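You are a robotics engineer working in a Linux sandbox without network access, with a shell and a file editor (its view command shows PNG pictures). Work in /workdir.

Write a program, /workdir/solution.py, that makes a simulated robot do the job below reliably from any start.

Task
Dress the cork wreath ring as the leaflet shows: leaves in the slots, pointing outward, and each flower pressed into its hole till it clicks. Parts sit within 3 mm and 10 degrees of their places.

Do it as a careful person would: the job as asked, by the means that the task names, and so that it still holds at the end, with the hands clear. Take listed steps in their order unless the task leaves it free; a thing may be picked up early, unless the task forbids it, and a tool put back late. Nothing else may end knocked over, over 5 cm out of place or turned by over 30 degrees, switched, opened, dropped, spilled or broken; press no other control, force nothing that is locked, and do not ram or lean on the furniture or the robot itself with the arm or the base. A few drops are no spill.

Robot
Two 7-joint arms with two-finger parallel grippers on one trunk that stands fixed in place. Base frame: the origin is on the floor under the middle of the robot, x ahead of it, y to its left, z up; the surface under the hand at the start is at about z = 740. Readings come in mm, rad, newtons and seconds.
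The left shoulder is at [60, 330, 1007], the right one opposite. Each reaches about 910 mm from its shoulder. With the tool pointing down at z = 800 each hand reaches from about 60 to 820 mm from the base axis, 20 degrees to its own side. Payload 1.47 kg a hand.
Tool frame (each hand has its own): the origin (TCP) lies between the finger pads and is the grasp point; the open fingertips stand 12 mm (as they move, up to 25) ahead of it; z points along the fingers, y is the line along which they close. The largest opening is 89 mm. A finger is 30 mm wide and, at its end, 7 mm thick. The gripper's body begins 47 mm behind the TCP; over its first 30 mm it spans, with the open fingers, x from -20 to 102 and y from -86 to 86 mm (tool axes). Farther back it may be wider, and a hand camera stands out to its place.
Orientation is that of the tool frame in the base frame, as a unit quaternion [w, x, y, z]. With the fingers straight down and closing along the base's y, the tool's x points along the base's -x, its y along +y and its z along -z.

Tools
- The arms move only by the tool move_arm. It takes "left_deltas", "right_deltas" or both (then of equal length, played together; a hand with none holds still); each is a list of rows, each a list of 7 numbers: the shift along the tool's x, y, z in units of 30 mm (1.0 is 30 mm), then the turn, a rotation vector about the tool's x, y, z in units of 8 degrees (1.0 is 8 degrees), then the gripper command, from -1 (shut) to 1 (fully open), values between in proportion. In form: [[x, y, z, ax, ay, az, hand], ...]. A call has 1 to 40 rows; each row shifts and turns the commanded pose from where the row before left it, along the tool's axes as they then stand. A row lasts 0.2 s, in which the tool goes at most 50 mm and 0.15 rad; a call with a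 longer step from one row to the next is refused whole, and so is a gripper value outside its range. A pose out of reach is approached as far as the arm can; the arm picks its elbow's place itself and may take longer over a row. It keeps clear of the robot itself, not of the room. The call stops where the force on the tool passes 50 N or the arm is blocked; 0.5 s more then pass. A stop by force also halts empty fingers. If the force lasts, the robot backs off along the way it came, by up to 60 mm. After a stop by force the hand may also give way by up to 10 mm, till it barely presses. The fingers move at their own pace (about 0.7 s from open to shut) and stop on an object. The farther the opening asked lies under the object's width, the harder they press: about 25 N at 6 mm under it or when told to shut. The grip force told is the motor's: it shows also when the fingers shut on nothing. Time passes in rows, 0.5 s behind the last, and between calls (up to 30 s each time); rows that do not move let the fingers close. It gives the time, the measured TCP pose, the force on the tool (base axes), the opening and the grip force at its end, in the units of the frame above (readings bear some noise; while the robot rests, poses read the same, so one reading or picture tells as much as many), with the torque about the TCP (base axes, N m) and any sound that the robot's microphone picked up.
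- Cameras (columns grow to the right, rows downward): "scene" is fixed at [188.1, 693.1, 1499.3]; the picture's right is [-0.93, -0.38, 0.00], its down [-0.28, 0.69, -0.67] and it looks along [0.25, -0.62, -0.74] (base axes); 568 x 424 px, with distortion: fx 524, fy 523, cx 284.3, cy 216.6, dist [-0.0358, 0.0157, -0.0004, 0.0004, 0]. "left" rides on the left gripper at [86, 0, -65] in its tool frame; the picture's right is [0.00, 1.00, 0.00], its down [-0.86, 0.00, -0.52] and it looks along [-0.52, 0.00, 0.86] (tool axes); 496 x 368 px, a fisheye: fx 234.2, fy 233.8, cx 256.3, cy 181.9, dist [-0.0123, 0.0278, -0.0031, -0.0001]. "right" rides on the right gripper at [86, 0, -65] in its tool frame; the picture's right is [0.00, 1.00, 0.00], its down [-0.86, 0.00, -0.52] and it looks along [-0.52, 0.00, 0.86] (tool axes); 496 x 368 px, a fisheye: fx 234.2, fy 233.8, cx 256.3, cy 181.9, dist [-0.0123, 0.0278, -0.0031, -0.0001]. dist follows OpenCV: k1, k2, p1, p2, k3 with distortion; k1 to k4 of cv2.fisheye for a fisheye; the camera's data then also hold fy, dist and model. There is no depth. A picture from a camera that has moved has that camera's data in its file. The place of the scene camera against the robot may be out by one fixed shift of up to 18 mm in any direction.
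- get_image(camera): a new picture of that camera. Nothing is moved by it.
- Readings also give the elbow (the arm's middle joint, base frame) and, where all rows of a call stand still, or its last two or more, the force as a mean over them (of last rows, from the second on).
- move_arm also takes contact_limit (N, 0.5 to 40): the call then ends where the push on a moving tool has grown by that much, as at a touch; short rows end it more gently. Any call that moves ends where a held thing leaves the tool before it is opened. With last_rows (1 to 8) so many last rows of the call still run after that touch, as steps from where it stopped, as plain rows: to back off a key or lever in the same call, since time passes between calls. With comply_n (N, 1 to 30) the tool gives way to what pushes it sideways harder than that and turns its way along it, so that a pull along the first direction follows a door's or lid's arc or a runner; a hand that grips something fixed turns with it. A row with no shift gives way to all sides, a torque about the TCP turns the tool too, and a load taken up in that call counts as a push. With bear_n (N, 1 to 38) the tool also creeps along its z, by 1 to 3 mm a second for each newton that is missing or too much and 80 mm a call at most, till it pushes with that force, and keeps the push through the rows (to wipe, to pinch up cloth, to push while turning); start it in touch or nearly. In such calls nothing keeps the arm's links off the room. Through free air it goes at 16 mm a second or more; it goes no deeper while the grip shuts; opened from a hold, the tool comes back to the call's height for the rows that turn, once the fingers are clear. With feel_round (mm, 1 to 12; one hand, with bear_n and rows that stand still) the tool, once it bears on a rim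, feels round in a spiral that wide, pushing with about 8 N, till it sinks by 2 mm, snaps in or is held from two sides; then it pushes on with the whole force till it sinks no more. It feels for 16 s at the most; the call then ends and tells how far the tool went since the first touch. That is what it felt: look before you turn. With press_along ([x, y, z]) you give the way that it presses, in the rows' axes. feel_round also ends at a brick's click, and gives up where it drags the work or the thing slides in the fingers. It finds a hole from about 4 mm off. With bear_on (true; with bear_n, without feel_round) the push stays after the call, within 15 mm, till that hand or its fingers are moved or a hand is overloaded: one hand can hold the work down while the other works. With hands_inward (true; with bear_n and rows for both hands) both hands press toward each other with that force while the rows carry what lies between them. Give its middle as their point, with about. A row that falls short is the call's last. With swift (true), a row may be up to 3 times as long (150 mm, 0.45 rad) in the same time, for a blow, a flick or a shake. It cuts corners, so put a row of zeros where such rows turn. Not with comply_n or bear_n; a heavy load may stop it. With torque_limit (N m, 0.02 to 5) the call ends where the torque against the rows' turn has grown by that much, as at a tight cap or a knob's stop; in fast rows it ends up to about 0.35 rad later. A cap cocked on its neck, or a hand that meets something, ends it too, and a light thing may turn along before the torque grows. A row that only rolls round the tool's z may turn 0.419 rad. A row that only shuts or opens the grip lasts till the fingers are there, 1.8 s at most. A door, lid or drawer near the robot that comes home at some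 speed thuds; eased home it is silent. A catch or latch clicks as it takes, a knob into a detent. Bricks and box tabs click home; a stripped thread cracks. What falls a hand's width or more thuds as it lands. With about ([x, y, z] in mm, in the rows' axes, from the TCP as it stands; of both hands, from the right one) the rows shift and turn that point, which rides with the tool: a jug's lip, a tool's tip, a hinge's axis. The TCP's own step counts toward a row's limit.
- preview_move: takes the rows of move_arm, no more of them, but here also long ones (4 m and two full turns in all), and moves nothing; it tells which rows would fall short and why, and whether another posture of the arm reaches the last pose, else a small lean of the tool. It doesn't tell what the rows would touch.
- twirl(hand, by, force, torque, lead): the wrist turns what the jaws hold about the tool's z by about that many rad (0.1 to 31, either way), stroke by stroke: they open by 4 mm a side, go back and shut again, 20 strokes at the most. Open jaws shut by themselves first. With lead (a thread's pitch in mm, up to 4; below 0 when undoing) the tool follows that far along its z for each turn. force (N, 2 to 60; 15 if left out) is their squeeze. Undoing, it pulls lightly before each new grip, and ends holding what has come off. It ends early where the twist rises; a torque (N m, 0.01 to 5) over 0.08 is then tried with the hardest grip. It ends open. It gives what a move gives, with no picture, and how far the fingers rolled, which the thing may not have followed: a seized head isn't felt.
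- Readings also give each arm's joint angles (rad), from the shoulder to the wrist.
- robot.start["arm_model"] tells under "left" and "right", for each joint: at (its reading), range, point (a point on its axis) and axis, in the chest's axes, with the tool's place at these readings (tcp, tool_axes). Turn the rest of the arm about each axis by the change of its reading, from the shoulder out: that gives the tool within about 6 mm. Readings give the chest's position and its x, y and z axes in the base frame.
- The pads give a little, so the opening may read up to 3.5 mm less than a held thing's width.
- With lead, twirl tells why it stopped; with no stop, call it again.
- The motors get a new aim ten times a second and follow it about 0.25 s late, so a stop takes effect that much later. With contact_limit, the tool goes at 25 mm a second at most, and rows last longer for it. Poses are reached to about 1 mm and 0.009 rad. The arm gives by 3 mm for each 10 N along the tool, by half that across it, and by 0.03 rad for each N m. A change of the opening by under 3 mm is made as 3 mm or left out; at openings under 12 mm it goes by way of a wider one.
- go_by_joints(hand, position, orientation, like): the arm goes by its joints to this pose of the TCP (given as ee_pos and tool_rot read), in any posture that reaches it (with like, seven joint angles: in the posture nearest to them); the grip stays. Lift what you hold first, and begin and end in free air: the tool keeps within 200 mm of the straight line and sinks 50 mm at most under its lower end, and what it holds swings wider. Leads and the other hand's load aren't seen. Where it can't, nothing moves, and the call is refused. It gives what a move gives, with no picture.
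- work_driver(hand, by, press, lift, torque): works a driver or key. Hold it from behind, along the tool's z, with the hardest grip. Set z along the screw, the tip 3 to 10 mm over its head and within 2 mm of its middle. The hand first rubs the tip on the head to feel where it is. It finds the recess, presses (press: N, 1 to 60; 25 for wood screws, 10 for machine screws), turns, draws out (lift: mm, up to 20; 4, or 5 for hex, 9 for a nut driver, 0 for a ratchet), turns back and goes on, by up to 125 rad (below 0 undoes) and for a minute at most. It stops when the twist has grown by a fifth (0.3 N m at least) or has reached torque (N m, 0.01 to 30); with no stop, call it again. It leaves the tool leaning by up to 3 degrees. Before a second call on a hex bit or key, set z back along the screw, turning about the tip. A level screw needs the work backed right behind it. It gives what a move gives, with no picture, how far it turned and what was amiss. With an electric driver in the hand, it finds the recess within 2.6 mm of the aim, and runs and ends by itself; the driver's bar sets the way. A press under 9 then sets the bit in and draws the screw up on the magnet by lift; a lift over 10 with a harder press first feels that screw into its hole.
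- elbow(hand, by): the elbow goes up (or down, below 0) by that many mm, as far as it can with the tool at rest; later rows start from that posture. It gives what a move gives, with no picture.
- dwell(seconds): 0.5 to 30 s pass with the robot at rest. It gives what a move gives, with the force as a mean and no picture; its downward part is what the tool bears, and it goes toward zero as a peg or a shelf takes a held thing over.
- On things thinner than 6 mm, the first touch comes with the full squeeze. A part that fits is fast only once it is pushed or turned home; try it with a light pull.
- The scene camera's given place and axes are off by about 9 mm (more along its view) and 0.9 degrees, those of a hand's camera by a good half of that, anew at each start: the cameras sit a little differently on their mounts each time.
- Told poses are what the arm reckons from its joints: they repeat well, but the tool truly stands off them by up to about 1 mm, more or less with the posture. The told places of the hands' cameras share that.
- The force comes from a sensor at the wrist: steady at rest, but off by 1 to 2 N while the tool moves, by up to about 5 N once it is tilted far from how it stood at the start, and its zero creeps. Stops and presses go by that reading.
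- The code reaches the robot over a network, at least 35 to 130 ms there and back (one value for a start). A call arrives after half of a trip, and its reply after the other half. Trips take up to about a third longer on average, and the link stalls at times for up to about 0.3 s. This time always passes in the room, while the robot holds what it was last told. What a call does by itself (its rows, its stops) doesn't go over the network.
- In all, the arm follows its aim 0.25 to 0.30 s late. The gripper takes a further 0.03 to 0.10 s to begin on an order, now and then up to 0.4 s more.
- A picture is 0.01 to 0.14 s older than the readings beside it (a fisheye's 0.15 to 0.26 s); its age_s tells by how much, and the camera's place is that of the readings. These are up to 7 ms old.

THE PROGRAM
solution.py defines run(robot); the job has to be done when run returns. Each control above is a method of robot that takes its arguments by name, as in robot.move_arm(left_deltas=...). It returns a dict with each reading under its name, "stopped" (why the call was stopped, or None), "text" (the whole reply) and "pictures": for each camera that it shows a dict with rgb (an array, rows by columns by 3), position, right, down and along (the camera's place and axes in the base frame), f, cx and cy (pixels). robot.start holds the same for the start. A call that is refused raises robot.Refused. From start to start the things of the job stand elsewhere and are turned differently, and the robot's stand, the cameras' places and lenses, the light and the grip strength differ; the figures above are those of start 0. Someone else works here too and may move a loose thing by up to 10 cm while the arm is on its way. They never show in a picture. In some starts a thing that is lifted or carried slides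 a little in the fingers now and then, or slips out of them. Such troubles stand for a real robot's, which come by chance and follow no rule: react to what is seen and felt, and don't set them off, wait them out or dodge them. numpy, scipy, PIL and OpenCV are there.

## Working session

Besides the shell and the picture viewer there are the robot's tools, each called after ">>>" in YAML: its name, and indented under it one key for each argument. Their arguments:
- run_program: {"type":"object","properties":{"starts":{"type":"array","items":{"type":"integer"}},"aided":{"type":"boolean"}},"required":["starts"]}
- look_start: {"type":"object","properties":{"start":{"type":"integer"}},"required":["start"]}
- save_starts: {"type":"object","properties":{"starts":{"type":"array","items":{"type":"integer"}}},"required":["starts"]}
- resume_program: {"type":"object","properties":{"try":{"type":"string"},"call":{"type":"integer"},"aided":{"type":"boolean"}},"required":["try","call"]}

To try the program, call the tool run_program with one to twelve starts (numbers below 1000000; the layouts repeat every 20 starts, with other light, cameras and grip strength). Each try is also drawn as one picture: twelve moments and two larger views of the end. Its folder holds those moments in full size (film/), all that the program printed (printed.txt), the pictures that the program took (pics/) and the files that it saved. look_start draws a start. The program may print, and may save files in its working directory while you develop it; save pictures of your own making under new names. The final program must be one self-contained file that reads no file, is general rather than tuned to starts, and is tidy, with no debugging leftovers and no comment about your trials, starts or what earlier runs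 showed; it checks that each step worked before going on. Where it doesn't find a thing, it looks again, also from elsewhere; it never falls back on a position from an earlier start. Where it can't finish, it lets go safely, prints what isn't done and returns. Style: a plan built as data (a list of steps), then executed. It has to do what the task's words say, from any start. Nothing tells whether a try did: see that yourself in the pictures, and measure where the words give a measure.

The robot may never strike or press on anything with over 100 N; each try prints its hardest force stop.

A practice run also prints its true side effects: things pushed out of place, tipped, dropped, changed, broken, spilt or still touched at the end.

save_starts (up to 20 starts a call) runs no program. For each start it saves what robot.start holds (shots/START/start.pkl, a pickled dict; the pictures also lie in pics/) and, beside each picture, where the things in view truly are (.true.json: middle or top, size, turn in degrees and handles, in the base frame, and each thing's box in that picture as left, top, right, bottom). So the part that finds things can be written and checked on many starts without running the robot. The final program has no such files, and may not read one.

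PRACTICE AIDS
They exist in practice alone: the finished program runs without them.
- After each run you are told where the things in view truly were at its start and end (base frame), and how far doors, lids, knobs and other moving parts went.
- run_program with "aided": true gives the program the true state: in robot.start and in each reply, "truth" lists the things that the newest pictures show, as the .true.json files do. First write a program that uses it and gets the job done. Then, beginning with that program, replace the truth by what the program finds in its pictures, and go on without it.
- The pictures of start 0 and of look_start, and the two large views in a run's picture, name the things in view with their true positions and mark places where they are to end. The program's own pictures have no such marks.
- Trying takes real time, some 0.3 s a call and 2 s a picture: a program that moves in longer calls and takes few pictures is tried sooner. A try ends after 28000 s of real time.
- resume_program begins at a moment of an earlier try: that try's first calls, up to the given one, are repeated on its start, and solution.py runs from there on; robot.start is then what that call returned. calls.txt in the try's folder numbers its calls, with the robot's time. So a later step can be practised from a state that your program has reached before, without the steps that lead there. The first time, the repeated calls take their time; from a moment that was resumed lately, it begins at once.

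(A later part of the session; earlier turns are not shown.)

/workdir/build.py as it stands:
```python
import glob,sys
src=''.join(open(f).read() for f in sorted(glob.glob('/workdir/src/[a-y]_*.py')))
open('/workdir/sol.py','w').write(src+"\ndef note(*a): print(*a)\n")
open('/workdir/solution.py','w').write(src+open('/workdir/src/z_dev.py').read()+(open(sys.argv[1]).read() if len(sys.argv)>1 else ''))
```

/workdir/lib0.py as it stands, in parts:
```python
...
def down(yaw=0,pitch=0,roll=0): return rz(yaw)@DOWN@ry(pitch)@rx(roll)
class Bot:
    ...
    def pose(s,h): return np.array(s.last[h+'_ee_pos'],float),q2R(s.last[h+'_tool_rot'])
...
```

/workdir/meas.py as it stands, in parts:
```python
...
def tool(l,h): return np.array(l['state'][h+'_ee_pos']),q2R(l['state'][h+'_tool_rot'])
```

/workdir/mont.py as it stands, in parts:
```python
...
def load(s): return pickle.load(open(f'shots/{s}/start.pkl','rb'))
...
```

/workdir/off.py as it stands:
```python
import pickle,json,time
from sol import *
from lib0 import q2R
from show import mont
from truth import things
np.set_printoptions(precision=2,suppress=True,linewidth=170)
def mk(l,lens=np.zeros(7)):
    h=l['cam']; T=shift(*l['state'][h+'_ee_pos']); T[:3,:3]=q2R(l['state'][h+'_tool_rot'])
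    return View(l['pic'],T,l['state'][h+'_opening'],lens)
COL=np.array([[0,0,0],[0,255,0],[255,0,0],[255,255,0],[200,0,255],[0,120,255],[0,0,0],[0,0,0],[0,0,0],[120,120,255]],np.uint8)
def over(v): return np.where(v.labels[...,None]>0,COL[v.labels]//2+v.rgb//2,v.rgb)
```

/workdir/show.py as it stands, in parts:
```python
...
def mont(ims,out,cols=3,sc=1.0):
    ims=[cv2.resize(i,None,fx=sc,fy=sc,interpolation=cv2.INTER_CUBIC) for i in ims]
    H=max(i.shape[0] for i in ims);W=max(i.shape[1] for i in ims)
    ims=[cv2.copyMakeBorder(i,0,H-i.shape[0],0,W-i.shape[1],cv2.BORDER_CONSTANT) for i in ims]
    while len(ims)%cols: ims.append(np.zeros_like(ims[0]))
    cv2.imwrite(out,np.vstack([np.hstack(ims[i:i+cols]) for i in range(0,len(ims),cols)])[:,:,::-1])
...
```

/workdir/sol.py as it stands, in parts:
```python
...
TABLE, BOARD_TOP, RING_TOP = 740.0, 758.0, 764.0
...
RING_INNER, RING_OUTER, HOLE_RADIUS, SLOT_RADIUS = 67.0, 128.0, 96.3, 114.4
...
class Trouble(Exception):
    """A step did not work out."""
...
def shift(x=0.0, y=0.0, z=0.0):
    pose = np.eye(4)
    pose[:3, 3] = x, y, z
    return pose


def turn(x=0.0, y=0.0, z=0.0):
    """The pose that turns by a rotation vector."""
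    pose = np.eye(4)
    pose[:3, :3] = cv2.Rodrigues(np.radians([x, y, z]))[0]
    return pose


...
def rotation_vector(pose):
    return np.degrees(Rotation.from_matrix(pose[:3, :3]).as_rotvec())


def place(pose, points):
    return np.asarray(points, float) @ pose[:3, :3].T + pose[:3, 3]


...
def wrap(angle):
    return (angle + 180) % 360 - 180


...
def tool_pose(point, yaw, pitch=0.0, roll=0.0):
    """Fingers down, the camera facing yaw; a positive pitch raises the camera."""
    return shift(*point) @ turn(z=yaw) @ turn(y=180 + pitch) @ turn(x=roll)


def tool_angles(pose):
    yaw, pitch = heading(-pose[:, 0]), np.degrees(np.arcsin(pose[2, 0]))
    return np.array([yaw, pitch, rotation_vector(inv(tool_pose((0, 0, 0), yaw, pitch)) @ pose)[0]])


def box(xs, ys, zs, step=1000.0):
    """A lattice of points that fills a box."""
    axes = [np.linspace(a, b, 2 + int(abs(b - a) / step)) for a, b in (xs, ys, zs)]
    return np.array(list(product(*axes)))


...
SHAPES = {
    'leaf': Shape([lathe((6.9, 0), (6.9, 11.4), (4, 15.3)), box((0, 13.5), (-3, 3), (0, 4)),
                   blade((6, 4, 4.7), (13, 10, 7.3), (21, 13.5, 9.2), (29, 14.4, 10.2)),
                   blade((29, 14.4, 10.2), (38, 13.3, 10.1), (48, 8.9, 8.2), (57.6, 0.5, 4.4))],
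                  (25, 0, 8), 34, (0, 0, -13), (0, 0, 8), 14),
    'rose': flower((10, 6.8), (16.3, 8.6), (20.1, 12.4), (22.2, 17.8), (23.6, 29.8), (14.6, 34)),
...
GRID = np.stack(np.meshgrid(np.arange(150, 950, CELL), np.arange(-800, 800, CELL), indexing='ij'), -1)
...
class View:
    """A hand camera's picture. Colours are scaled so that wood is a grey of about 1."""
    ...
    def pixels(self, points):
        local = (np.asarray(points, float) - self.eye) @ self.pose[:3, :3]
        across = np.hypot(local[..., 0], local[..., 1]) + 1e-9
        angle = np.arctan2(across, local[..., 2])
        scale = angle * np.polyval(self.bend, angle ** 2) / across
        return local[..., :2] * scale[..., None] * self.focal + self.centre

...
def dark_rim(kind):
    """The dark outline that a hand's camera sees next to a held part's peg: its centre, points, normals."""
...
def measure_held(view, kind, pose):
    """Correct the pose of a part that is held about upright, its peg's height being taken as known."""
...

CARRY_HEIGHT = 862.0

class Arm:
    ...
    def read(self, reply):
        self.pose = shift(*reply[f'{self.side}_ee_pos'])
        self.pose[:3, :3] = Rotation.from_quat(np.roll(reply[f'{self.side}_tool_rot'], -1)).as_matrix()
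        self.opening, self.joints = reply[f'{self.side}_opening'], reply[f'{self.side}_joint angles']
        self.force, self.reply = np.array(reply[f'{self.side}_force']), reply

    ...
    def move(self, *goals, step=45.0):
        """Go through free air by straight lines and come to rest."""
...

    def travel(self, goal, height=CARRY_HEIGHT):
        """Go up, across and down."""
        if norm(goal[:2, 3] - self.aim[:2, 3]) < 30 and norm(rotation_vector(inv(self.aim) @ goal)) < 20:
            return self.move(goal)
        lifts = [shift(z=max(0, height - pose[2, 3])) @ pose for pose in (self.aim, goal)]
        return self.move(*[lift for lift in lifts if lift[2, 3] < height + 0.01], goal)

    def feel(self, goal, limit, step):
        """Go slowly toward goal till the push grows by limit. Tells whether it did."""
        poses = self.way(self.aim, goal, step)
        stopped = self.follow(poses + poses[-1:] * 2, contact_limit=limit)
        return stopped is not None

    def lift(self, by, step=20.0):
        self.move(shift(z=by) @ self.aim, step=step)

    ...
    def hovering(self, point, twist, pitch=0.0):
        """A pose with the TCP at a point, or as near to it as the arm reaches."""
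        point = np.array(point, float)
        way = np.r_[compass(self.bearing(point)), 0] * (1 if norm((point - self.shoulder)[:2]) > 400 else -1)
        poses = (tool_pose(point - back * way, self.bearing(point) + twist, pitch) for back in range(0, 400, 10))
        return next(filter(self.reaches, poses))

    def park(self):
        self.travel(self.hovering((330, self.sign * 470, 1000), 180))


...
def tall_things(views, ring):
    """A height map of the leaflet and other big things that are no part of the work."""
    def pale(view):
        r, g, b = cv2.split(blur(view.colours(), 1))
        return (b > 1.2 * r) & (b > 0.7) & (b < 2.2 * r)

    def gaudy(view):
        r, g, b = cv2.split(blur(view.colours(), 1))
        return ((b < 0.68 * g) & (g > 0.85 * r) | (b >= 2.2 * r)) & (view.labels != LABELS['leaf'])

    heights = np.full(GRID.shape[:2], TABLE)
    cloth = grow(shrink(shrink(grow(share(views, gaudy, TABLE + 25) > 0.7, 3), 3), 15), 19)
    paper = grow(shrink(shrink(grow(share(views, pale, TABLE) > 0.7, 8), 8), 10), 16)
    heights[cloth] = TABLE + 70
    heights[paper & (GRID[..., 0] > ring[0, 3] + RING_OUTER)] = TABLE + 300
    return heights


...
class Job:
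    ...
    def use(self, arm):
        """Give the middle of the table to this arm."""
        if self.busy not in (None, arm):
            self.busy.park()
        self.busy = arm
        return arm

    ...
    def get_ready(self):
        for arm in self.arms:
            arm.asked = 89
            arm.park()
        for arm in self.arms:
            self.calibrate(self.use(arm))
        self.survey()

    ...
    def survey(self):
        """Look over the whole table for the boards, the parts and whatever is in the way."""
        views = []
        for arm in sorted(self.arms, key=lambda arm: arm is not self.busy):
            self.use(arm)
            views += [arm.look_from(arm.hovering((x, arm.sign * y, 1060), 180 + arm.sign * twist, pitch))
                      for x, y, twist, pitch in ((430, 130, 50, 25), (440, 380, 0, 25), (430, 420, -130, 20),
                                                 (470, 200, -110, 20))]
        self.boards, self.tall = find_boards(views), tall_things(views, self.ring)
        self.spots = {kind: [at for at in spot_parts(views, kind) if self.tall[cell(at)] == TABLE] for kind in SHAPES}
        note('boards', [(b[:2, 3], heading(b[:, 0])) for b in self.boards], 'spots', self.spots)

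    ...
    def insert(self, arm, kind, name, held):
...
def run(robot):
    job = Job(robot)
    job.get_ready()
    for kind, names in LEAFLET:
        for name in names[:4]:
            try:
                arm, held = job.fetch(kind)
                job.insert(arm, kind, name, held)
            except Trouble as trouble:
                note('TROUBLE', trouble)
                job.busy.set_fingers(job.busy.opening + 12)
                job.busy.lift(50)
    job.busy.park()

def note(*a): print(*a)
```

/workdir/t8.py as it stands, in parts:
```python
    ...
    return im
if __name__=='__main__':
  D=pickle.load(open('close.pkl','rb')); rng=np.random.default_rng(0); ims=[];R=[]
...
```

```bash
cd /workdir; python3 - <<'EOF'
import re
p='src/d_arm.py'; s=open(p).read()
a=s.index("    def travel(self"); b=s.index("    def feel(self")
s=s[:a]+'''    def swing(self, goal):
        """Go by the joints into the posture with the elbow up, where it stays off the walls."""
        bearing, twist = self.bearing(goal[:3, 3]), np.clip(self.twist(goal) - 180, -170, 170)
        like = np.radians([-self.sign * bearing, 0, 0, 115, 0, 70, self.sign * twist]).tolist()
        orientation = np.roll(Rotation.from_matrix(goal[:3, :3]).as_quat(), 1).tolist()
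        try:
            reply = self.robot.go_by_joints(hand=self.side, position=goal[:3, 3].tolist(), orientation=orientation,
                                            like=like)
        except self.robot.Refused as refusal:
            note('REFUSED', str(refusal), goal[:3, 3], tool_angles(goal))
            return self.move(goal)
        self.read(reply)
        self.aim = self.pose if reply['stopped'] else goal
        if reply['stopped']:
            raise Trouble(f'the {self.side} arm did not get through: {reply["stopped"]}')

    def travel(self, goal, height=CARRY_HEIGHT):
        """Go up, across and down."""
        if norm(goal[:2, 3] - self.aim[:2, 3]) > 30 or norm(rotation_vector(inv(self.aim) @ goal)) > 20:
            if self.aim[2, 3] < height - 5:
                self.lift(height - self.aim[2, 3], 45)
            self.swing(shift(z=max(0, height - goal[2, 3])) @ goal)
        self.move(goal)

'''+s[b:]
s=s.replace('''    def park(self):
        self.travel(self.hovering((330, self.sign * 470, 1000), 180))
''','''    def park(self, beside):
        """Wait well to the side of this y."""
        self.travel(self.hovering((330, self.sign * max(340, self.sign * beside + 450), 1000), 180))
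''')
s=s.replace("CARRY_HEIGHT = 862.0","CARRY_HEIGHT = 870.0")
open(p,'w').write(s)
p='src/f_job.py'; s=open(p).read()
s=s.replace("self.busy.park()\n        self.busy = arm","self.busy.park(self.ring[1, 3])\n        self.busy = arm")
s=s.replace('''        for arm in self.arms:
            arm.asked = 89
            arm.park()
''','''        left, right = self.arms
        left.move(shift(y=max(0, 300 - left.pose[1, 3])) @ left.pose @ turn(z=wrap(left.twist(left.pose) - 180) / 3))
        right.park(100)
''')
s=s.replace("for x, y, twist, pitch in ((430, 130, 50, 25), (440, 380, 0, 25), (430, 420, -130, 20),\n                                                 (470, 200, -110, 20))]","for x, y, twist, pitch in ((430, 130, 50, 25), (470, 360, 0, 20), (430, 380, -130, 20),\n                                                 (470, 200, -110, 20))]")
s=s.replace("job.busy.park()","job.busy.park(job.ring[1, 3])")
open(p,'w').write(s)
p='src/e_site.py'; s=open(p).read()
s=s.replace("heights[paper & (GRID[..., 0] > ring[0, 3] + RING_OUTER)] = TABLE + 300","heights[paper & ((GRID[..., 0] > ring[0, 3] + RING_OUTER) | (GRID[..., 1] < -480))] = TABLE + 600")
open(p,'w').write(s)
EOF
python3 build.py; python3 - <<'EOF'
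import sys; sys.path.insert(0,'/workdir')
from sol import *
import pickle
for s in range(20):
    st=pickle.load(open(f'/workdir/shots/{s}/start.pkl','rb'))
    class R: start=st
    L,Rr=Arm(R,'left'),Arm(R,'right')
    print(s,L.pose[:3,3].round(),round(L.twist(L.pose)),Rr.pose[:3,3].round(),round(Rr.twist(Rr.pose)), L.joints[6])
EOF
```

```text
0 [ 386.   67. 1067.] 39 [ 438. -263. 1024.] 350 -2.477
1 [ 466.  262. 1034.] 9 [ 441. -139.  990.] 333 -2.67
2 [441. 308. 985.] 3 [ 385.  -72. 1054.] 322 2.763
3 [ 422.  191. 1037.] 21 [ 426. -181. 1020.] 338 -2.695
4 [ 573.  334. 1025.] 360 [ 438. -149. 1038.] 334 -2.56
5 [433. 165. 993.] 24 [ 414. -206. 1016.] 341 -2.672
6 [ 420.  195. 1051.] 21 [ 426. -180. 1023.] 338 -2.7
7 [ 438.  265. 1070.] 10 [ 435. -157. 1000.] 335 -2.656
8 [ 380.  263. 1089.] 12 [ 380.  -96. 1061.] 324 -2.33
9 [ 403.  228. 1037.] 17 [ 444. -130. 1016.] 332 -2.733
10 [ 468.  243. 1025.] 12 [ 371. -125. 1093.] 327 -2.653
11 [ 440.  466. 1068.] 340 [ 386.  -66. 1090.] 321 2.704
12 [464. 196. 984.] 19 [ 547. -218.  991.] 347 -2.775
13 [ 442.  138. 1019.] 27 [ 398. -236. 1048.] 345 -2.641
14 [ 444.  333. 1006.] 360 [458. -71. 994.] 327 2.812
15 [ 457.   73. 1042.] 33 [ 391. -247. 1061.] 346 -2.569
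16 [ 378.  102. 1078.] 36 [ 388. -253. 1087.] 347 -2.443
17 [ 431.  169. 1008.] 23 [ 420. -194. 1055.] 339 -2.676
18 [ 371.  275. 1073.] 10 [ 435. -159. 1021.] 336 -2.794
19 [ 490.  266. 1023.] 9 [ 435. -158. 1001.] 335 -2.747
```

```bash
cd /workdir; python3 - <<'EOF'
p='src/f_job.py'; s=open(p).read()
a=s.index("        left, right = self.arms\n"); b=s.index("        for arm in self.arms:\n            self.calibrate")
s=s[:a]+"        for arm in self.arms:\n            arm.park(50)\n"+s[b:]
open(p,'w').write(s)
EOF
python3 build.py; cat > lv.py <<'EOF'
from off import *
import glob
def LV(run,n,lens=None):
    p,t,o,l=pickle.load(open(f'{glob.glob("runs/"+run+"*")[0]}/views/{n}.pkl','rb')); return View(p,t,o,l if lens is None else lens)
if __name__=='__main__':
    import sys
    run=sys.argv[1]; idx=eval(sys.argv[2]); cols=int(sys.argv[3]); sc=float(sys.argv[4]); crop=eval(sys.argv[5]) if len(sys.argv)>5 else None
    ims=[]
    for i in idx:
        im=LV(run,i).rgb
        if crop: im=im[crop[1]:crop[3],crop[0]:crop[2]]
        im=cv2.resize(im,None,fx=sc,fy=sc,interpolation=cv2.INTER_CUBIC); cv2.putText(im,str(i),(4,16),0,.55,(255,255,0),1); ims.append(im)
    mont(ims,'v/m.png',cols)
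EOF
```

```text
(no output)
```

>>> run_program:
  starts: [8]
  aided: true

```text
start 8: the program ran to its end; ended at 719 s after 480 calls; force stops 0; side effects: none; picture: runs/013_start8/film.png
truly, at the start (base frame, mm): cork wreath ring middle [458.0, 58.0, 757.0], turned 9.0 degrees; leaf pick middle [320.0, 434.0, 759.0], turned -91.0 degrees; leaf pick middle [318.0, 327.0, 759.0], turned -91.0 degrees; leaf pick middle [507.0, 525.0, 747.0], turned -2.0 degrees; leaf pick middle [361.0, 523.0, 747.0], turned -20.0 degrees; leaf pick middle [440.0, 432.0, 759.0], turned -91.0 degrees; leaf pick middle [438.0, 325.0, 759.0], turned -91.0 degrees; leaf pick middle [500.0, 431.0, 759.0], turned -91.0 degrees; leaf pick middle [498.0, 324.0, 759.0], turned -91.0 degrees; paper rose middle [360.0, -357.0, 765.0], turned 21.0 degrees; paper poppy middle [499.0, -167.0, 769.0], turned -55.0 degrees; paper dahlia middle [520.0, -408.0, 765.0], turned -80.0 degrees; paper poppy middle [255.0, -298.0, 765.0], turned 111.0 degrees; paper rose middle [350.0, -153.0, 769.0], turned 65.0 degrees; paper dahlia middle [417.0, -234.0, 769.0], turned 105.0 degrees; paper poppy middle [485.0, -316.0, 769.0], turned 145.0 degrees
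truly, at the end (base frame, mm): cork wreath ring middle [457.0, 59.0, 757.0], turned 9.0 degrees; leaf pick middle [320.0, 434.0, 759.0], turned -91.0 degrees; leaf pick middle [318.0, 327.0, 759.0], turned -91.0 degrees; leaf pick middle [507.0, 525.0, 747.0], turned -2.0 degrees; leaf pick middle [361.0, 523.0, 747.0], turned -20.0 degrees; leaf pick middle [479.0, 199.0, 765.0], turned 82.0 degrees; leaf pick middle [556.0, 159.0, 765.0], turned 45.0 degrees; leaf pick middle [566.0, 5.0, 762.0], turned -27.0 degrees; leaf pick middle [596.0, 82.0, 765.0], turned 9.0 degrees; paper rose middle [526.0, -9.0, 776.0], turned 44.0 degrees; paper poppy middle [553.0, 45.0, 775.0], turned -13.0 degrees; paper dahlia middle [544.0, 104.0, 775.0], turned -80.0 degrees; paper poppy middle [361.0, 74.0, 775.0], turned -172.0 degrees; paper rose middle [442.0, 155.0, 775.0], turned 55.0 degrees; paper dahlia middle [388.0, 127.0, 776.0], turned 114.0 degrees; paper poppy middle [501.0, 146.0, 775.0], turned 127.0 degrees
```

```bash
cd /workdir; cat runs/013_start8/log.txt | cut -c1-420; cut -c1-250 runs/013_start8/stops.txt | head -30
```

```text
30s p5 calib left [0.4 2.3 1.5 -0.5 0.3 0.4 0.0] 0.13 (17 16 16 16 16) [457.1 56.7] -80.66
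57s p11 calib right [0.1 2.7 9.4 -0.2 0.3 0.3 0.0] 0.13 (17 17 16 16 15) [457.1 57.9] -80.69
95s p19 boards (([417.5 -232.5] -6.00) ([320.0 372.5] 0.00)) spots leaf:([315.0 325.0 762.0] [500.0 427.5 762.0] [497.5 320.0 762.0] [437.5 322.5 762.0] [440.0 427.5 762.0] [317.5 430.0 762.0] [365.0 512.5 762.0] [507.5 515.0 762.0]) rose:([357.5 -357.5 774.0] [350.0 -152.5 774.0] [490.0 -242.5 774.0]) poppy:([497.5 -167.5 774.0] [485.0 -317.5 774.0] [242.5 -302.5 774.0] [622.5 660.0 774.0] [577.5 630.0 774.0]) dahli
109s p22 part leaf [318.0 352.4 757.1] 0.74 0.99 None
123s p25 part leaf [500.1 455.8 757.3] 1.03 0.99 (0.36 [-91.3 -0.7 0.0])
135s p25 grip 14.10 [0.1 0.1 -0.2] [-0.1 0.5 0.5] (-0.21 0.28 -0.09 2.27 0.07 0.59 1.20)
149s p26 try slot 1 0 chg [1.2 -0.8 0.0] [0.0 0.0 0.5] start [0.2 -0.0 7.5] end [1.5 0.3 -2.9] [0.9 -0.2 -0.1] stopped in row 14 (left hand): the force on the tool changed by as much as was asked; the commanded pose now lies on the row's line, as far along as t
152s p27 TROUBLE lost True False
170s p30 part leaf [498.1 348.8 757.5] 0.73 0.99 (0.43 [-91.3 0.2 -0.0])
181s p30 grip 14.10 [0.5 0.1 -0.2] [0.0 -0.3 0.2] (0.07 0.22 -0.12 2.36 0.05 0.56 1.45)
196s p31 try slot 2 0 chg [0.4 -0.0 -0.0] [-0.0 -0.0 1.0] start [-0.2 0.6 8.7] end [0.9 0.2 -2.8] [0.7 0.1 0.3] stopped in row 14 (left hand): the force on the tool changed by as much as was asked; the commanded pose now lies on the row's line, as far along as t
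202s p32 try slot 2 1 chg [-2.6 0.1 -0.1] [0.0 1.0 0.0] start [-0.6 0.3 8.3] end [-1.1 0.0 -1.0] [0.1 -0.3 -0.2] stopped in row 12 (left hand): the force on the tool changed by as much as was asked; the commanded pose now lies on the row's line, as far along as t
208s p33 try slot 2 2 chg [-0.9 -0.2 0.0] [-0.0 -0.0 0.0] start [0.3 0.4 8.0] end [0.0 0.1 2.3] [-0.3 0.1 0.0] stopped in row 8 (left hand): the force on the tool changed by as much as was asked; the commanded pose now lies on the row's line, as far along as th
217s p34 try slot 2 3 chg [1.9 -0.1 -0.0] [-0.0 -0.0 -0.0] start [0.2 -0.2 8.2] end [0.4 -0.1 -12.8] [0.1 0.1 0.0] stopped in row 24 (left hand): the force on the tool changed by as much as was asked; the commanded pose now lies on the row's line, as far along as t
220s p35 check [1.0 0.4 -0.0] [0.0 0.0 -1.1] 0.99
234s p38 part leaf [438.0 349.8 757.5] 0.14 0.99 (0.92 [-91.0 -0.0 0.0])
246s p38 grip 14.10 [-0.4 0.2 -0.4] [-0.6 0.4 -0.0] (-0.26 0.06 0.18 2.58 -0.03 0.51 1.50)
261s p39 try slot 3 0 chg [-0.0 0.1 0.2] [0.0 -2.0 1.0] start [0.1 0.2 8.1] end [0.3 -0.0 -6.8] [0.3 0.7 -0.6] stopped in row 16 (left hand): the force on the tool changed by as much as was asked; the commanded pose now lies on the row's line, as far along as t
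263s p40 check [0.7 0.2 -0.0] [0.0 0.0 -0.2] 0.99
276s p43 part leaf [440.0 457.3 757.3] 0.57 0.99 (0.85 [-90.9 -0.4 0.0])
288s p43 grip 14.10 [-0.3 0.5 0.2] [-0.5 0.5 -0.2] (-0.34 0.12 -0.01 2.49 0.02 0.53 1.20)
301s p44 try slot 4 0 chg [0.3 0.8 -0.0] [-0.0 0.0 -0.0] start [-0.1 0.0 8.4] end [0.4 -0.5 -2.7] [-0.2 0.2 0.1] stopped in row 13 (left hand): the force on the tool changed by as much as was asked; the commanded pose now lies on the row's line, as far along as t
309s p45 try slot 4 1 chg [-2.0 0.2 0.1] [-0.0 -1.0 -0.5] start [-0.2 0.4 8.3] end [-1.0 0.1 -10.4] [-0.5 -0.7 -0.3] stopped in row 22 (left hand): the force on the tool changed by as much as was asked; the commanded pose now lies on the row's line, as far along as t
312s p46 check [0.9 0.1 -0.0] [0.0 -0.0 0.1] 0.99
327s p49 part rose [358.4 -356.6 754.5] 0.02 0.97 (0.02 [180.0 -18.0 0.0])
337s p49 grip 44.20 [0.2 0.2 0.3] [0.1 -0.2 0.5] (-0.09 0.03 0.02 2.54 -0.03 0.88 -0.05)
345s p50 TROUBLE lost True False
359s p53 part rose [348.6 -153.3 758.3] 0.04 0.98 (0.01 [-150.0 -18.0 -0.0])
369s p53 grip 44.50 [0.3 0.2 -0.2] [0.5 0.3 0.3] (0.46 0.13 0.08 2.40 -0.00 0.92 0.02)
383s p54 try hole 5 0 chg [0.0 -0.1 0.0] [-0.0 2.0 0.0] start [-0.3 0.2 7.9] end [0.5 -0.1 -12.8] [-0.2 0.0 1.5] stopped in row 25 (right hand): the force on the tool changed by as much as was asked; the commanded pose now lies on the row's line, as far along as 
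385s p54 press 8 [0.8 -0.2 -14.1] [-0.2 0.0 0.6] (heard: snap stopped in row 8 (right hand): the force on the tool changed by as much as was asked; the commanded pose now lies on the row's line, as far along as t)
387s p54 press 15 [0.8 -0.2 -14.1] [-0.3 -0.3 0.3] (stopped in row 10 (right hand): the force on the tool changed by as much as was asked; the commanded pose now lies on the row's line, as far along as )
390s p54 press 25 [0.7 -0.3 -14.6] [-4.1 -5.8 14.6] ()
394s p55 check [1.6 -0.0 0.0] [-0.0 -0.0 -0.0] 0.98
409s p58 part rose [490.6 -241.3 758.4] 0.05 0.98 (0.24 [-120.0 -18.0 0.0])
419s p58 grip 43.20 [0.1 0.1 -0.1] [0.3 0.4 0.2] (0.37 0.35 -0.07 2.10 -0.23 0.94 -0.58)
433s p59 try hole 9 0 chg [-0.3 0.4 0.0] [-0.0 2.0 0.0] start [-0.6 -0.2 8.4] end [-0.1 0.1 -12.4] [0.1 0.1 1.6] stopped in row 25 (right hand): the force on the tool changed by as much as was asked; the commanded pose now lies on the row's line, as far along as 
434s p59 press 8 [0.2 0.0 -14.1] [0.0 0.2 0.9] (heard: snap stopped in row 5 (right hand): the force on the tool changed by as much as was asked; the commanded pose now lies on the row's line, as far along as t)
437s p59 press 15 [0.6 0.1 -16.9] [-3.9 -3.3 13.1] ()
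440s p59 press 25 [-0.1 -0.0 -24.7] [-4.3 -4.9 14.8] ()
443s p60 check [1.3 0.2 0.0] [0.0 -0.0 -0.0] 0.98
455s p63 part poppy [497.9 -166.6 758.3] 0.01 0.97 (0.05 [-150.0 -18.0 -0.0])
466s p63 grip 44.50 [0.3 0.2 0.1] [0.3 -0.3 -0.2] (0.38 0.48 0.00 1.88 -0.05 1.09 -0.12)
479s p64 try hole 2 0 chg [-1.3 -0.4 0.0] [-0.0 2.0 0.0] start [-0.1 -0.2 7.8] end [0.0 0.6 -12.2] [0.3 0.4 1.0] stopped in row 26 (right hand): the force on the tool changed by as much as was asked; the commanded pose now lies on the row's line, as far along as 
481s p64 press 8 [-0.0 0.6 -13.5] [-0.4 -0.3 0.6] (heard: snap stopped in row 7 (right hand): the force on the tool changed by as much as was asked; the commanded pose now lies on the row's line, as far along as t)
483s p64 press 15 [0.2 0.7 -13.5] [-1.1 -0.9 0.5] (stopped in row 10 (right hand): the force on the tool changed by as much as was asked; the commanded pose now lies on the row's line, as far along as )
486s p64 press 25 [-0.2 0.7 -13.8] [-6.7 -5.0 14.5] ()
490s p65 check [0.4 1.1 0.0] [0.0 -0.0 0.0] 0.96
502s p68 part poppy [483.7 -316.8 758.4] 0.04 0.97 (0.01 [180.0 -18.0 0.0])
512s p68 grip 44.50 [0.4 0.2 0.4] [0.3 -0.3 0.0] (0.04 0.36 -0.01 2.06 0.01 1.03 0.02)
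527s p69 try hole 4 0 chg [-0.7 0.2 -0.0] [0.0 2.0 -0.0] start [-0.1 0.3 7.8] end [0.3 0.4 -12.3] [0.0 -0.4 1.1] stopped in row 25 (right hand): the force on the tool changed by as much as was asked; the commanded pose now lies on the row's line, as far along as 
528s p69 press 8 [0.3 0.3 -13.8] [-0.3 -0.3 1.1] (heard: snap stopped in row 6 (right hand): the force on the tool changed by as much as was asked; the commanded pose now lies on the row's line, as far along as t)
531s p69 press 15 [0.4 0.1 -13.8] [-0.6 -0.4 1.4] (stopped in row 11 (right hand): the force on the tool changed by as much as was asked; the commanded pose now lies on the row's line, as far along as )
534s p69 press 25 [0.2 -0.4 -13.9] [-5.5 -5.9 14.2] ()
537s p70 check [-0.8 -0.3 0.0] [-0.0 -0.0 0.0] 0.93
548s p73 part poppy [253.8 -297.2 754.2] 0.02 0.97 (0.53 [-165.0 -22.0 -0.0])
558s p73 grip 44.50 [0.1 0.4 0.4] [0.4 0.1 -0.1] (0.23 -0.23 -0.04 2.83 -0.04 0.92 -0.03)
571s p74 try hole 7 0 chg [-0.9 0.3 -0.0] [0.0 2.0 0.0] start [-0.2 -0.3 7.7] end [0.5 0.3 -12.2] [0.2 -0.8 0.8] stopped in row 23 (right hand): the force on the tool changed by as much as was asked; the commanded pose now lies on the row's line, as far along as 
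573s p74 press 8 [0.1 0.2 -14.0] [0.3 -1.0 0.4] (heard: snap stopped in row 7 (right hand): the force on the tool changed by as much as was asked; the commanded pose now lies on the row's line, as far along as t)
575s p74 press 15 [0.2 0.3 -14.3] [0.0 -1.1 0.2] (stopped in row 8 (right hand): the force on the tool changed by as much as was asked; the commanded pose now lies on the row's line, as far along as t)
578s p74 press 25 [-0.4 0.4 -16.0] [-3.9 -5.8 14.6] ()
581s p75 check [-0.1 -0.2 0.0] [-0.0 -0.0 0.0] 0.97
593s p78 part dahlia [518.7 -407.5 755.0] 0.01 0.95 (0.57 [-75.0 -18.0 -0.0])
603s p78 grip 44.50 [-0.2 -0.2 0.1] [-0.0 -0.3 -0.2] (-0.24 0.24 0.17 2.33 -0.66 0.56 -1.36)
618s p79 try hole 3 0 chg [-1.3 0.5 0.0] [-0.0 2.0 -0.0] start [-0.2 -0.0 8.2] end [0.4 1.0 -11.5] [0.3 -0.3 2.3] stopped in row 26 (right hand): the force on the tool changed by as much as was asked; the commanded pose now lies on the row's line, as far along as 
620s p79 press 8 [0.8 1.0 -13.0] [1.3 0.0 0.5] (heard: snap stopped in row 9 (right hand): the force on the tool changed by as much as was asked; the commanded pose now lies on the row's line, as far along as t)
623s p79 press 15 [0.9 1.0 -13.2] [-2.8 -3.8 12.0] ()
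626s p79 press 25 [0.0 1.7 -19.6] [-4.7 -3.9 15.4] ()
629s p80 check [2.8 0.3 -0.0] [0.0 0.0 0.0] 0.90
641s p83 part dahlia [416.2 -234.9 757.8] 0.02 0.95 (0.15 [-135.0 -18.0 0.0])
650s p83 grip 44.80 [0.2 0.0 0.0] [0.3 0.1 0.1] (0.36 0.19 -0.02 2.32 -0.16 0.92 -0.33)
663s p84 try hole 6 0 chg [-0.2 -0.5 0.0] [-0.0 4.0 -0.0] start [0.1 0.1 7.9] end [0.2 0.4 -2.7] [-0.4 -0.2 0.2] stopped in row 13 (right hand): the force on the tool changed by as much as was asked; the commanded pose now lies on the row's line, as far along as 
669s p85 try hole 6 1 chg [-3.5 0.1 -0.0] [0.0 -0.0 0.0] start [-0.0 -0.3 8.5] end [-0.4 -0.2 2.2] [0.0 0.3 0.6] stopped in row 9 (right hand): the force on the tool changed by as much as was asked; the commanded pose now lies on the row's line, as far along as t
676s p86 try hole 6 2 chg [3.4 0.3 -0.0] [-0.0 0.0 -0.0] start [0.3 0.0 7.3] end [-0.1 0.0 -2.0] [-0.4 -0.3 0.0] stopped in row 13 (right hand): the force on the tool changed by as much as was asked; the commanded pose now lies on the row's line, as far along as 
683s p87 try hole 6 3 chg [-2.9 -0.4 0.0] [-0.0 -1.0 0.0] start [0.2 -0.3 8.3] end [-0.2 -0.2 2.1] [-0.1 0.2 0.3] stopped in row 10 (right hand): the force on the tool changed by as much as was asked; the commanded pose now lies on the row's line, as far along as 
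690s p88 try hole 6 4 chg [2.6 0.2 -0.0] [-0.0 -0.0 0.0] start [0.4 -0.6 7.9] end [-0.3 0.0 -1.9] [-0.4 -0.3 0.2] stopped in row 13 (right hand): the force on the tool changed by as much as was asked; the commanded pose now lies on the row's line, as far along as 
696s p89 try hole 6 5 chg [-2.6 0.1 0.0] [-0.0 -0.0 -0.0] start [-0.3 0.4 7.9] end [-1.8 -0.1 -0.8] [0.8 1.1 -0.1] stopped in row 12 (right hand): the force on the tool changed by as much as was asked; the commanded pose now lies on the row's line, as far along as 
698s p89 TROUBLE no way in
712s p92 part dahlia [423.4 -159.9 792.4] 179.99 0.94 None
712s p92 TROUBLE no dahlia is left
149s stopped in row 14 (left hand): the force on the tool changed by as much as was asked; the commanded pose now lies on the row's line, as far along as the tool got | []
196s stopped in row 14 (left hand): the force on the tool changed by as much as was asked; the commanded pose now lies on the row's line, as far along as the tool got | []
202s stopped in row 12 (left hand): the force on the tool changed by as much as was asked; the commanded pose now lies on the row's line, as far along as the tool got | []
208s stopped in row 8 (left hand): the force on the tool changed by as much as was asked; the commanded pose now lies on the row's line, as far along as the tool got | []
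217s stopped in row 24 (left hand): the force on the tool changed by as much as was asked; the commanded pose now lies on the row's line, as far along as the tool got | []
261s stopped in row 16 (left hand): the force on the tool changed by as much as was asked; the commanded pose now lies on the row's line, as far along as the tool got | []
301s stopped in row 13 (left hand): the force on the tool changed by as much as was asked; the commanded pose now lies on the row's line, as far along as the tool got | []
309s stopped in row 22 (left hand): the force on the tool changed by as much as was asked; the commanded pose now lies on the row's line, as far along as the tool got | []
383s stopped in row 25 (right hand): the force on the tool changed by as much as was asked; the commanded pose now lies on the row's line, as far along as the tool got | []
385s stopped in row 8 (right hand): the force on the tool changed by as much as was asked; the commanded pose now lies on the row's line, as far along as the tool got | ['heard: snap']
387s stopped in row 10 (right hand): the force on the tool changed by as much as was asked; the commanded pose now lies on the row's line, as far along as the tool got | []
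433s stopped in row 25 (right hand): the force on the tool changed by as much as was asked; the commanded pose now lies on the row's line, as far along as the tool got | []
434s stopped in row 5 (right hand): the force on the tool changed by as much as was asked; the commanded pose now lies on the row's line, as far along as the tool got | ['heard: snap']
479s stopped in row 26 (right hand): the force on the tool changed by as much as was asked; the commanded pose now lies on the row's line, as far along as the tool got | []
481s stopped in row 7 (right hand): the force on the tool changed by as much as was asked; the commanded pose now lies on the row's line, as far along as the tool got | ['heard: snap']
483s stopped in row 10 (right hand): the force on the tool changed by as much as was asked; the commanded pose now lies on the row's line, as far along as the tool got | []
527s stopped in row 25 (right hand): the force on the tool changed by as much as was asked; the commanded pose now lies on the row's line, as far along as the tool got | []
528s stopped in row 6 (right hand): the force on the tool changed by as much as was asked; the commanded pose now lies on the row's line, as far along as the tool got | ['heard: snap']
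531s stopped in row 11 (right hand): the force on the tool changed by as much as was asked; the commanded pose now lies on the row's line, as far along as the tool got | []
571s stopped in row 23 (right hand): the force on the tool changed by as much as was asked; the commanded pose now lies on the row's line, as far along as the tool got | []
573s stopped in row 7 (right hand): the force on the tool changed by as much as was asked; the commanded pose now lies on the row's line, as far along as the tool got | ['heard: snap']
575s stopped in row 8 (right hand): the force on the tool changed by as much as was asked; the commanded pose now lies on the row's line, as far along as the tool got | []
618s stopped in row 26 (right hand): the force on the tool changed by as much as was asked; the commanded pose now lies on the row's line, as far along as the tool got | []
620s stopped in row 9 (right hand): the force on the tool changed by as much as was asked; the commanded pose now lies on the row's line, as far along as the tool got | ['heard: snap']
663s stopped in row 13 (right hand): the force on the tool changed by as much as was asked; the commanded pose now lies on the row's line, as far along as the tool got | []
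669s stopped in row 9 (right hand): the force on the tool changed by as much as was asked; the commanded pose now lies on the row's line, as far along as the tool got | []
676s stopped in row 13 (right hand): the force on the tool changed by as much as was asked; the commanded pose now lies on the row's line, as far along as the tool got | []
683s stopped in row 10 (right hand): the force on the tool changed by as much as was asked; the commanded pose now lies on the row's line, as far along as the tool got | []
690s stopped in row 13 (right hand): the force on the tool changed by as much as was asked; the commanded pose now lies on the row's line, as far along as the tool got | []
696s stopped in row 12 (right hand): the force on the tool changed by as much as was asked; the commanded pose now lies on the row's line, as far along as the tool got | []
```

View /workdir/runs/013_start8/film.png

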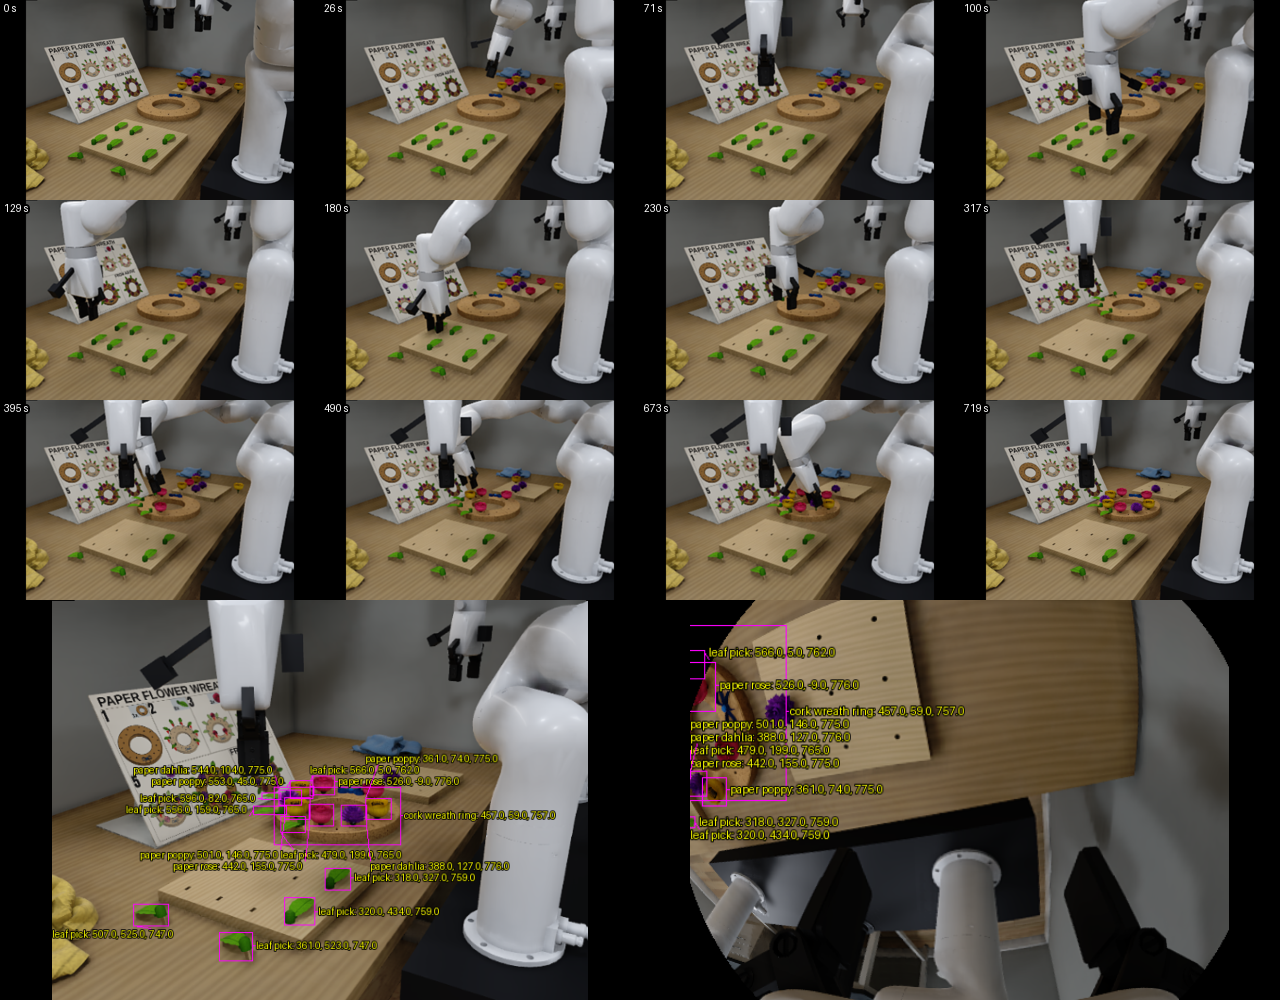

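```bash
cd /workdir
python3 lv.py 013 "[26,27,31,32,33,34,39,44,45,50,84,85]" 4 2 "(160,130,360,290)"
```

```text
(no output)
```

View /workdir/v/m.png

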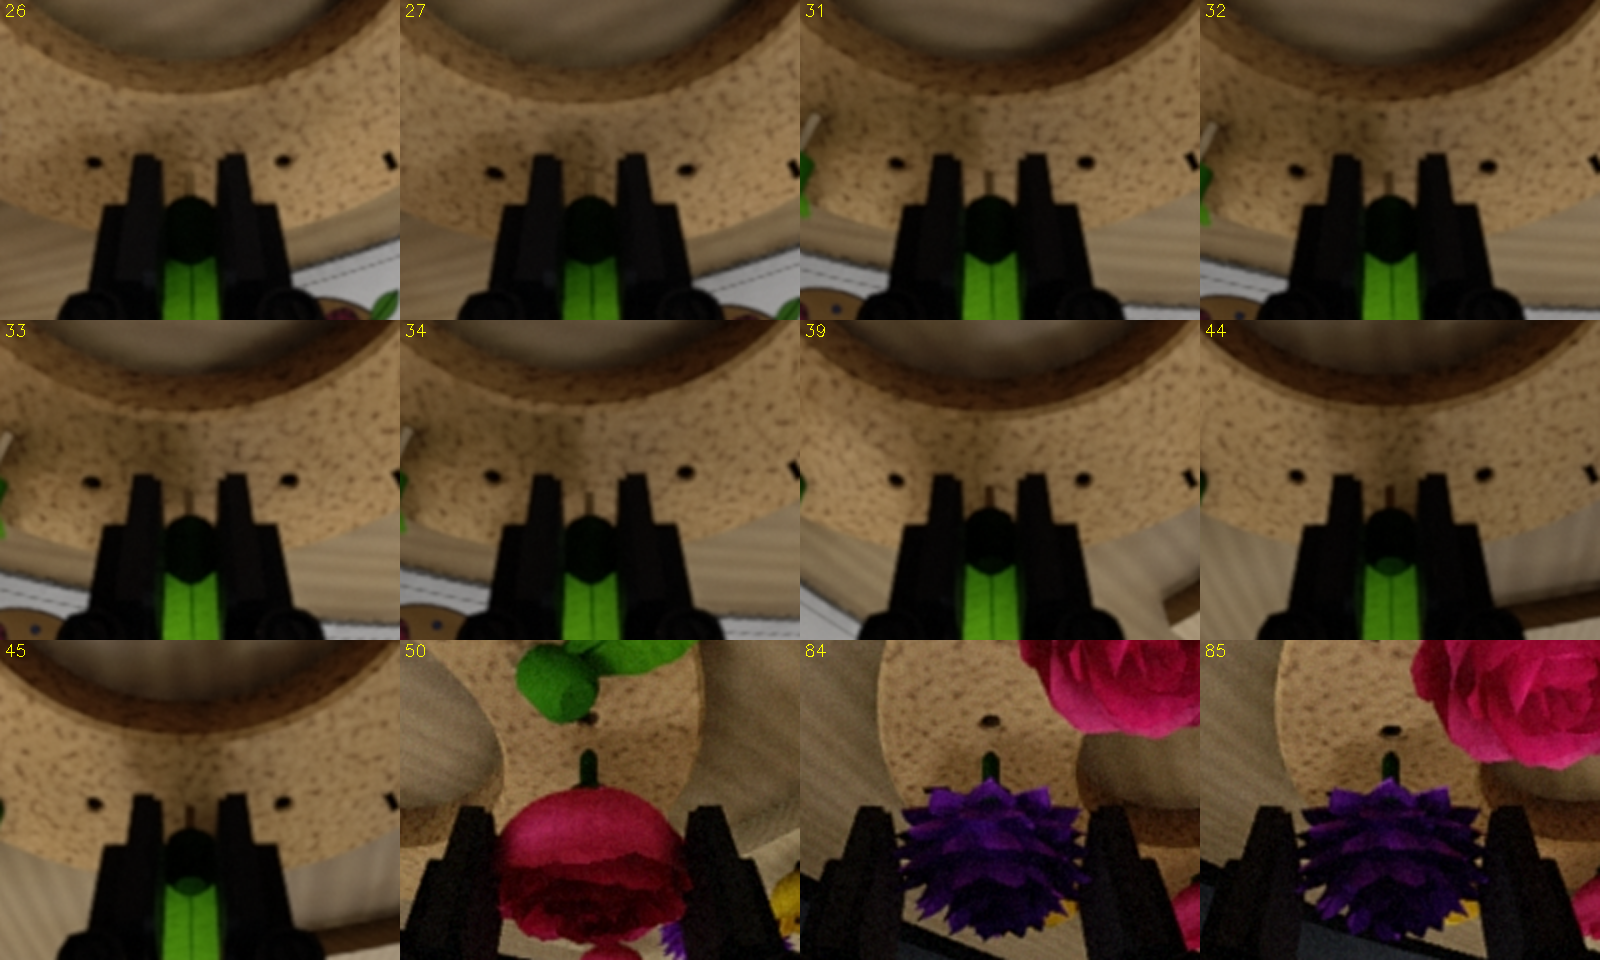

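```bash
cd /workdir; cat > t12.py <<'EOF'
from lv import *
ims=[]
held0=inv(tool_pose(SHAPES['leaf'].hold,0,0)@shift(8,0,-20))
for n in (26,27,31,32,33,34,39,44,45):
    v=LV('013',n); P=measure_held(v,'leaf',v.tool@held0); H=inv(v.tool)@P
    print(n,place(H,(0,0,-13)),H[:3,3],rotation_vector(inv(held0)@H),v.opening)
    u,w=v.pixels(place(v.tool@held0,(-3,0,-3))).round().astype(int); h=24; sc=7
    im=(255*np.clip(v.rgb[w-h:w+h,u-h:u+h]/150.,0,1)**.6).astype(np.uint8)
    im=cv2.resize(im,None,fx=sc,fy=sc,interpolation=cv2.INTER_CUBIC)
    f=lambda X:((v.pixels(X)-[u-h,w-h]+.5)*sc-.5)
    for q in f(place(P,np.vstack([dark_rim('leaf')[1],box((-4.35,4.35),(-1.5,1.5),(-13,-13))]))): cv2.circle(im,tuple(q.round().astype(int)),1,(0,255,255),-1)
    cv2.putText(im,str(n),(4,16),0,.55,(255,255,0),1); ims.append(im)
mont(ims,'v/m.png',5)
EOF
python3 t12.py
```

```text
26 [-9.2 -0.8 41. ] [-9.2 -0.8 28. ] [0.  0.  0.5] 14.1
27 [-9.05 -0.8  41.  ] [-9.05 -0.8  28.  ] [-0.  0.  1.] 14.1
31 [-8.45 -0.05 41.  ] [-8.45 -0.05 28.  ] [-0. -0.  1.] 14.1
32 [-8.45 -0.05 41.  ] [-8.45 -0.05 28.  ] [0. 0. 1.] 14.1
33 [-8.3  -0.2  41.01] [-8.3  -0.2  28.01] [-0.  0.  1.] 14.1
34 [-8.45 -0.35 41.01] [-8.45 -0.35 28.01] [-0. -0.  1.] 14.1
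39 [-6.13  0.25 40.88] [-5.9   0.25 27.88] [ 0.  -1.   0.5] 14.1
44 [-6.5   0.85 41.  ] [-6.5   0.85 28.  ] [-0.  0. -0.] 14.1
45 [-6.88  1.   40.88] [-6.65  1.   27.88] [-0.  -1.  -0.5] 14.1
```

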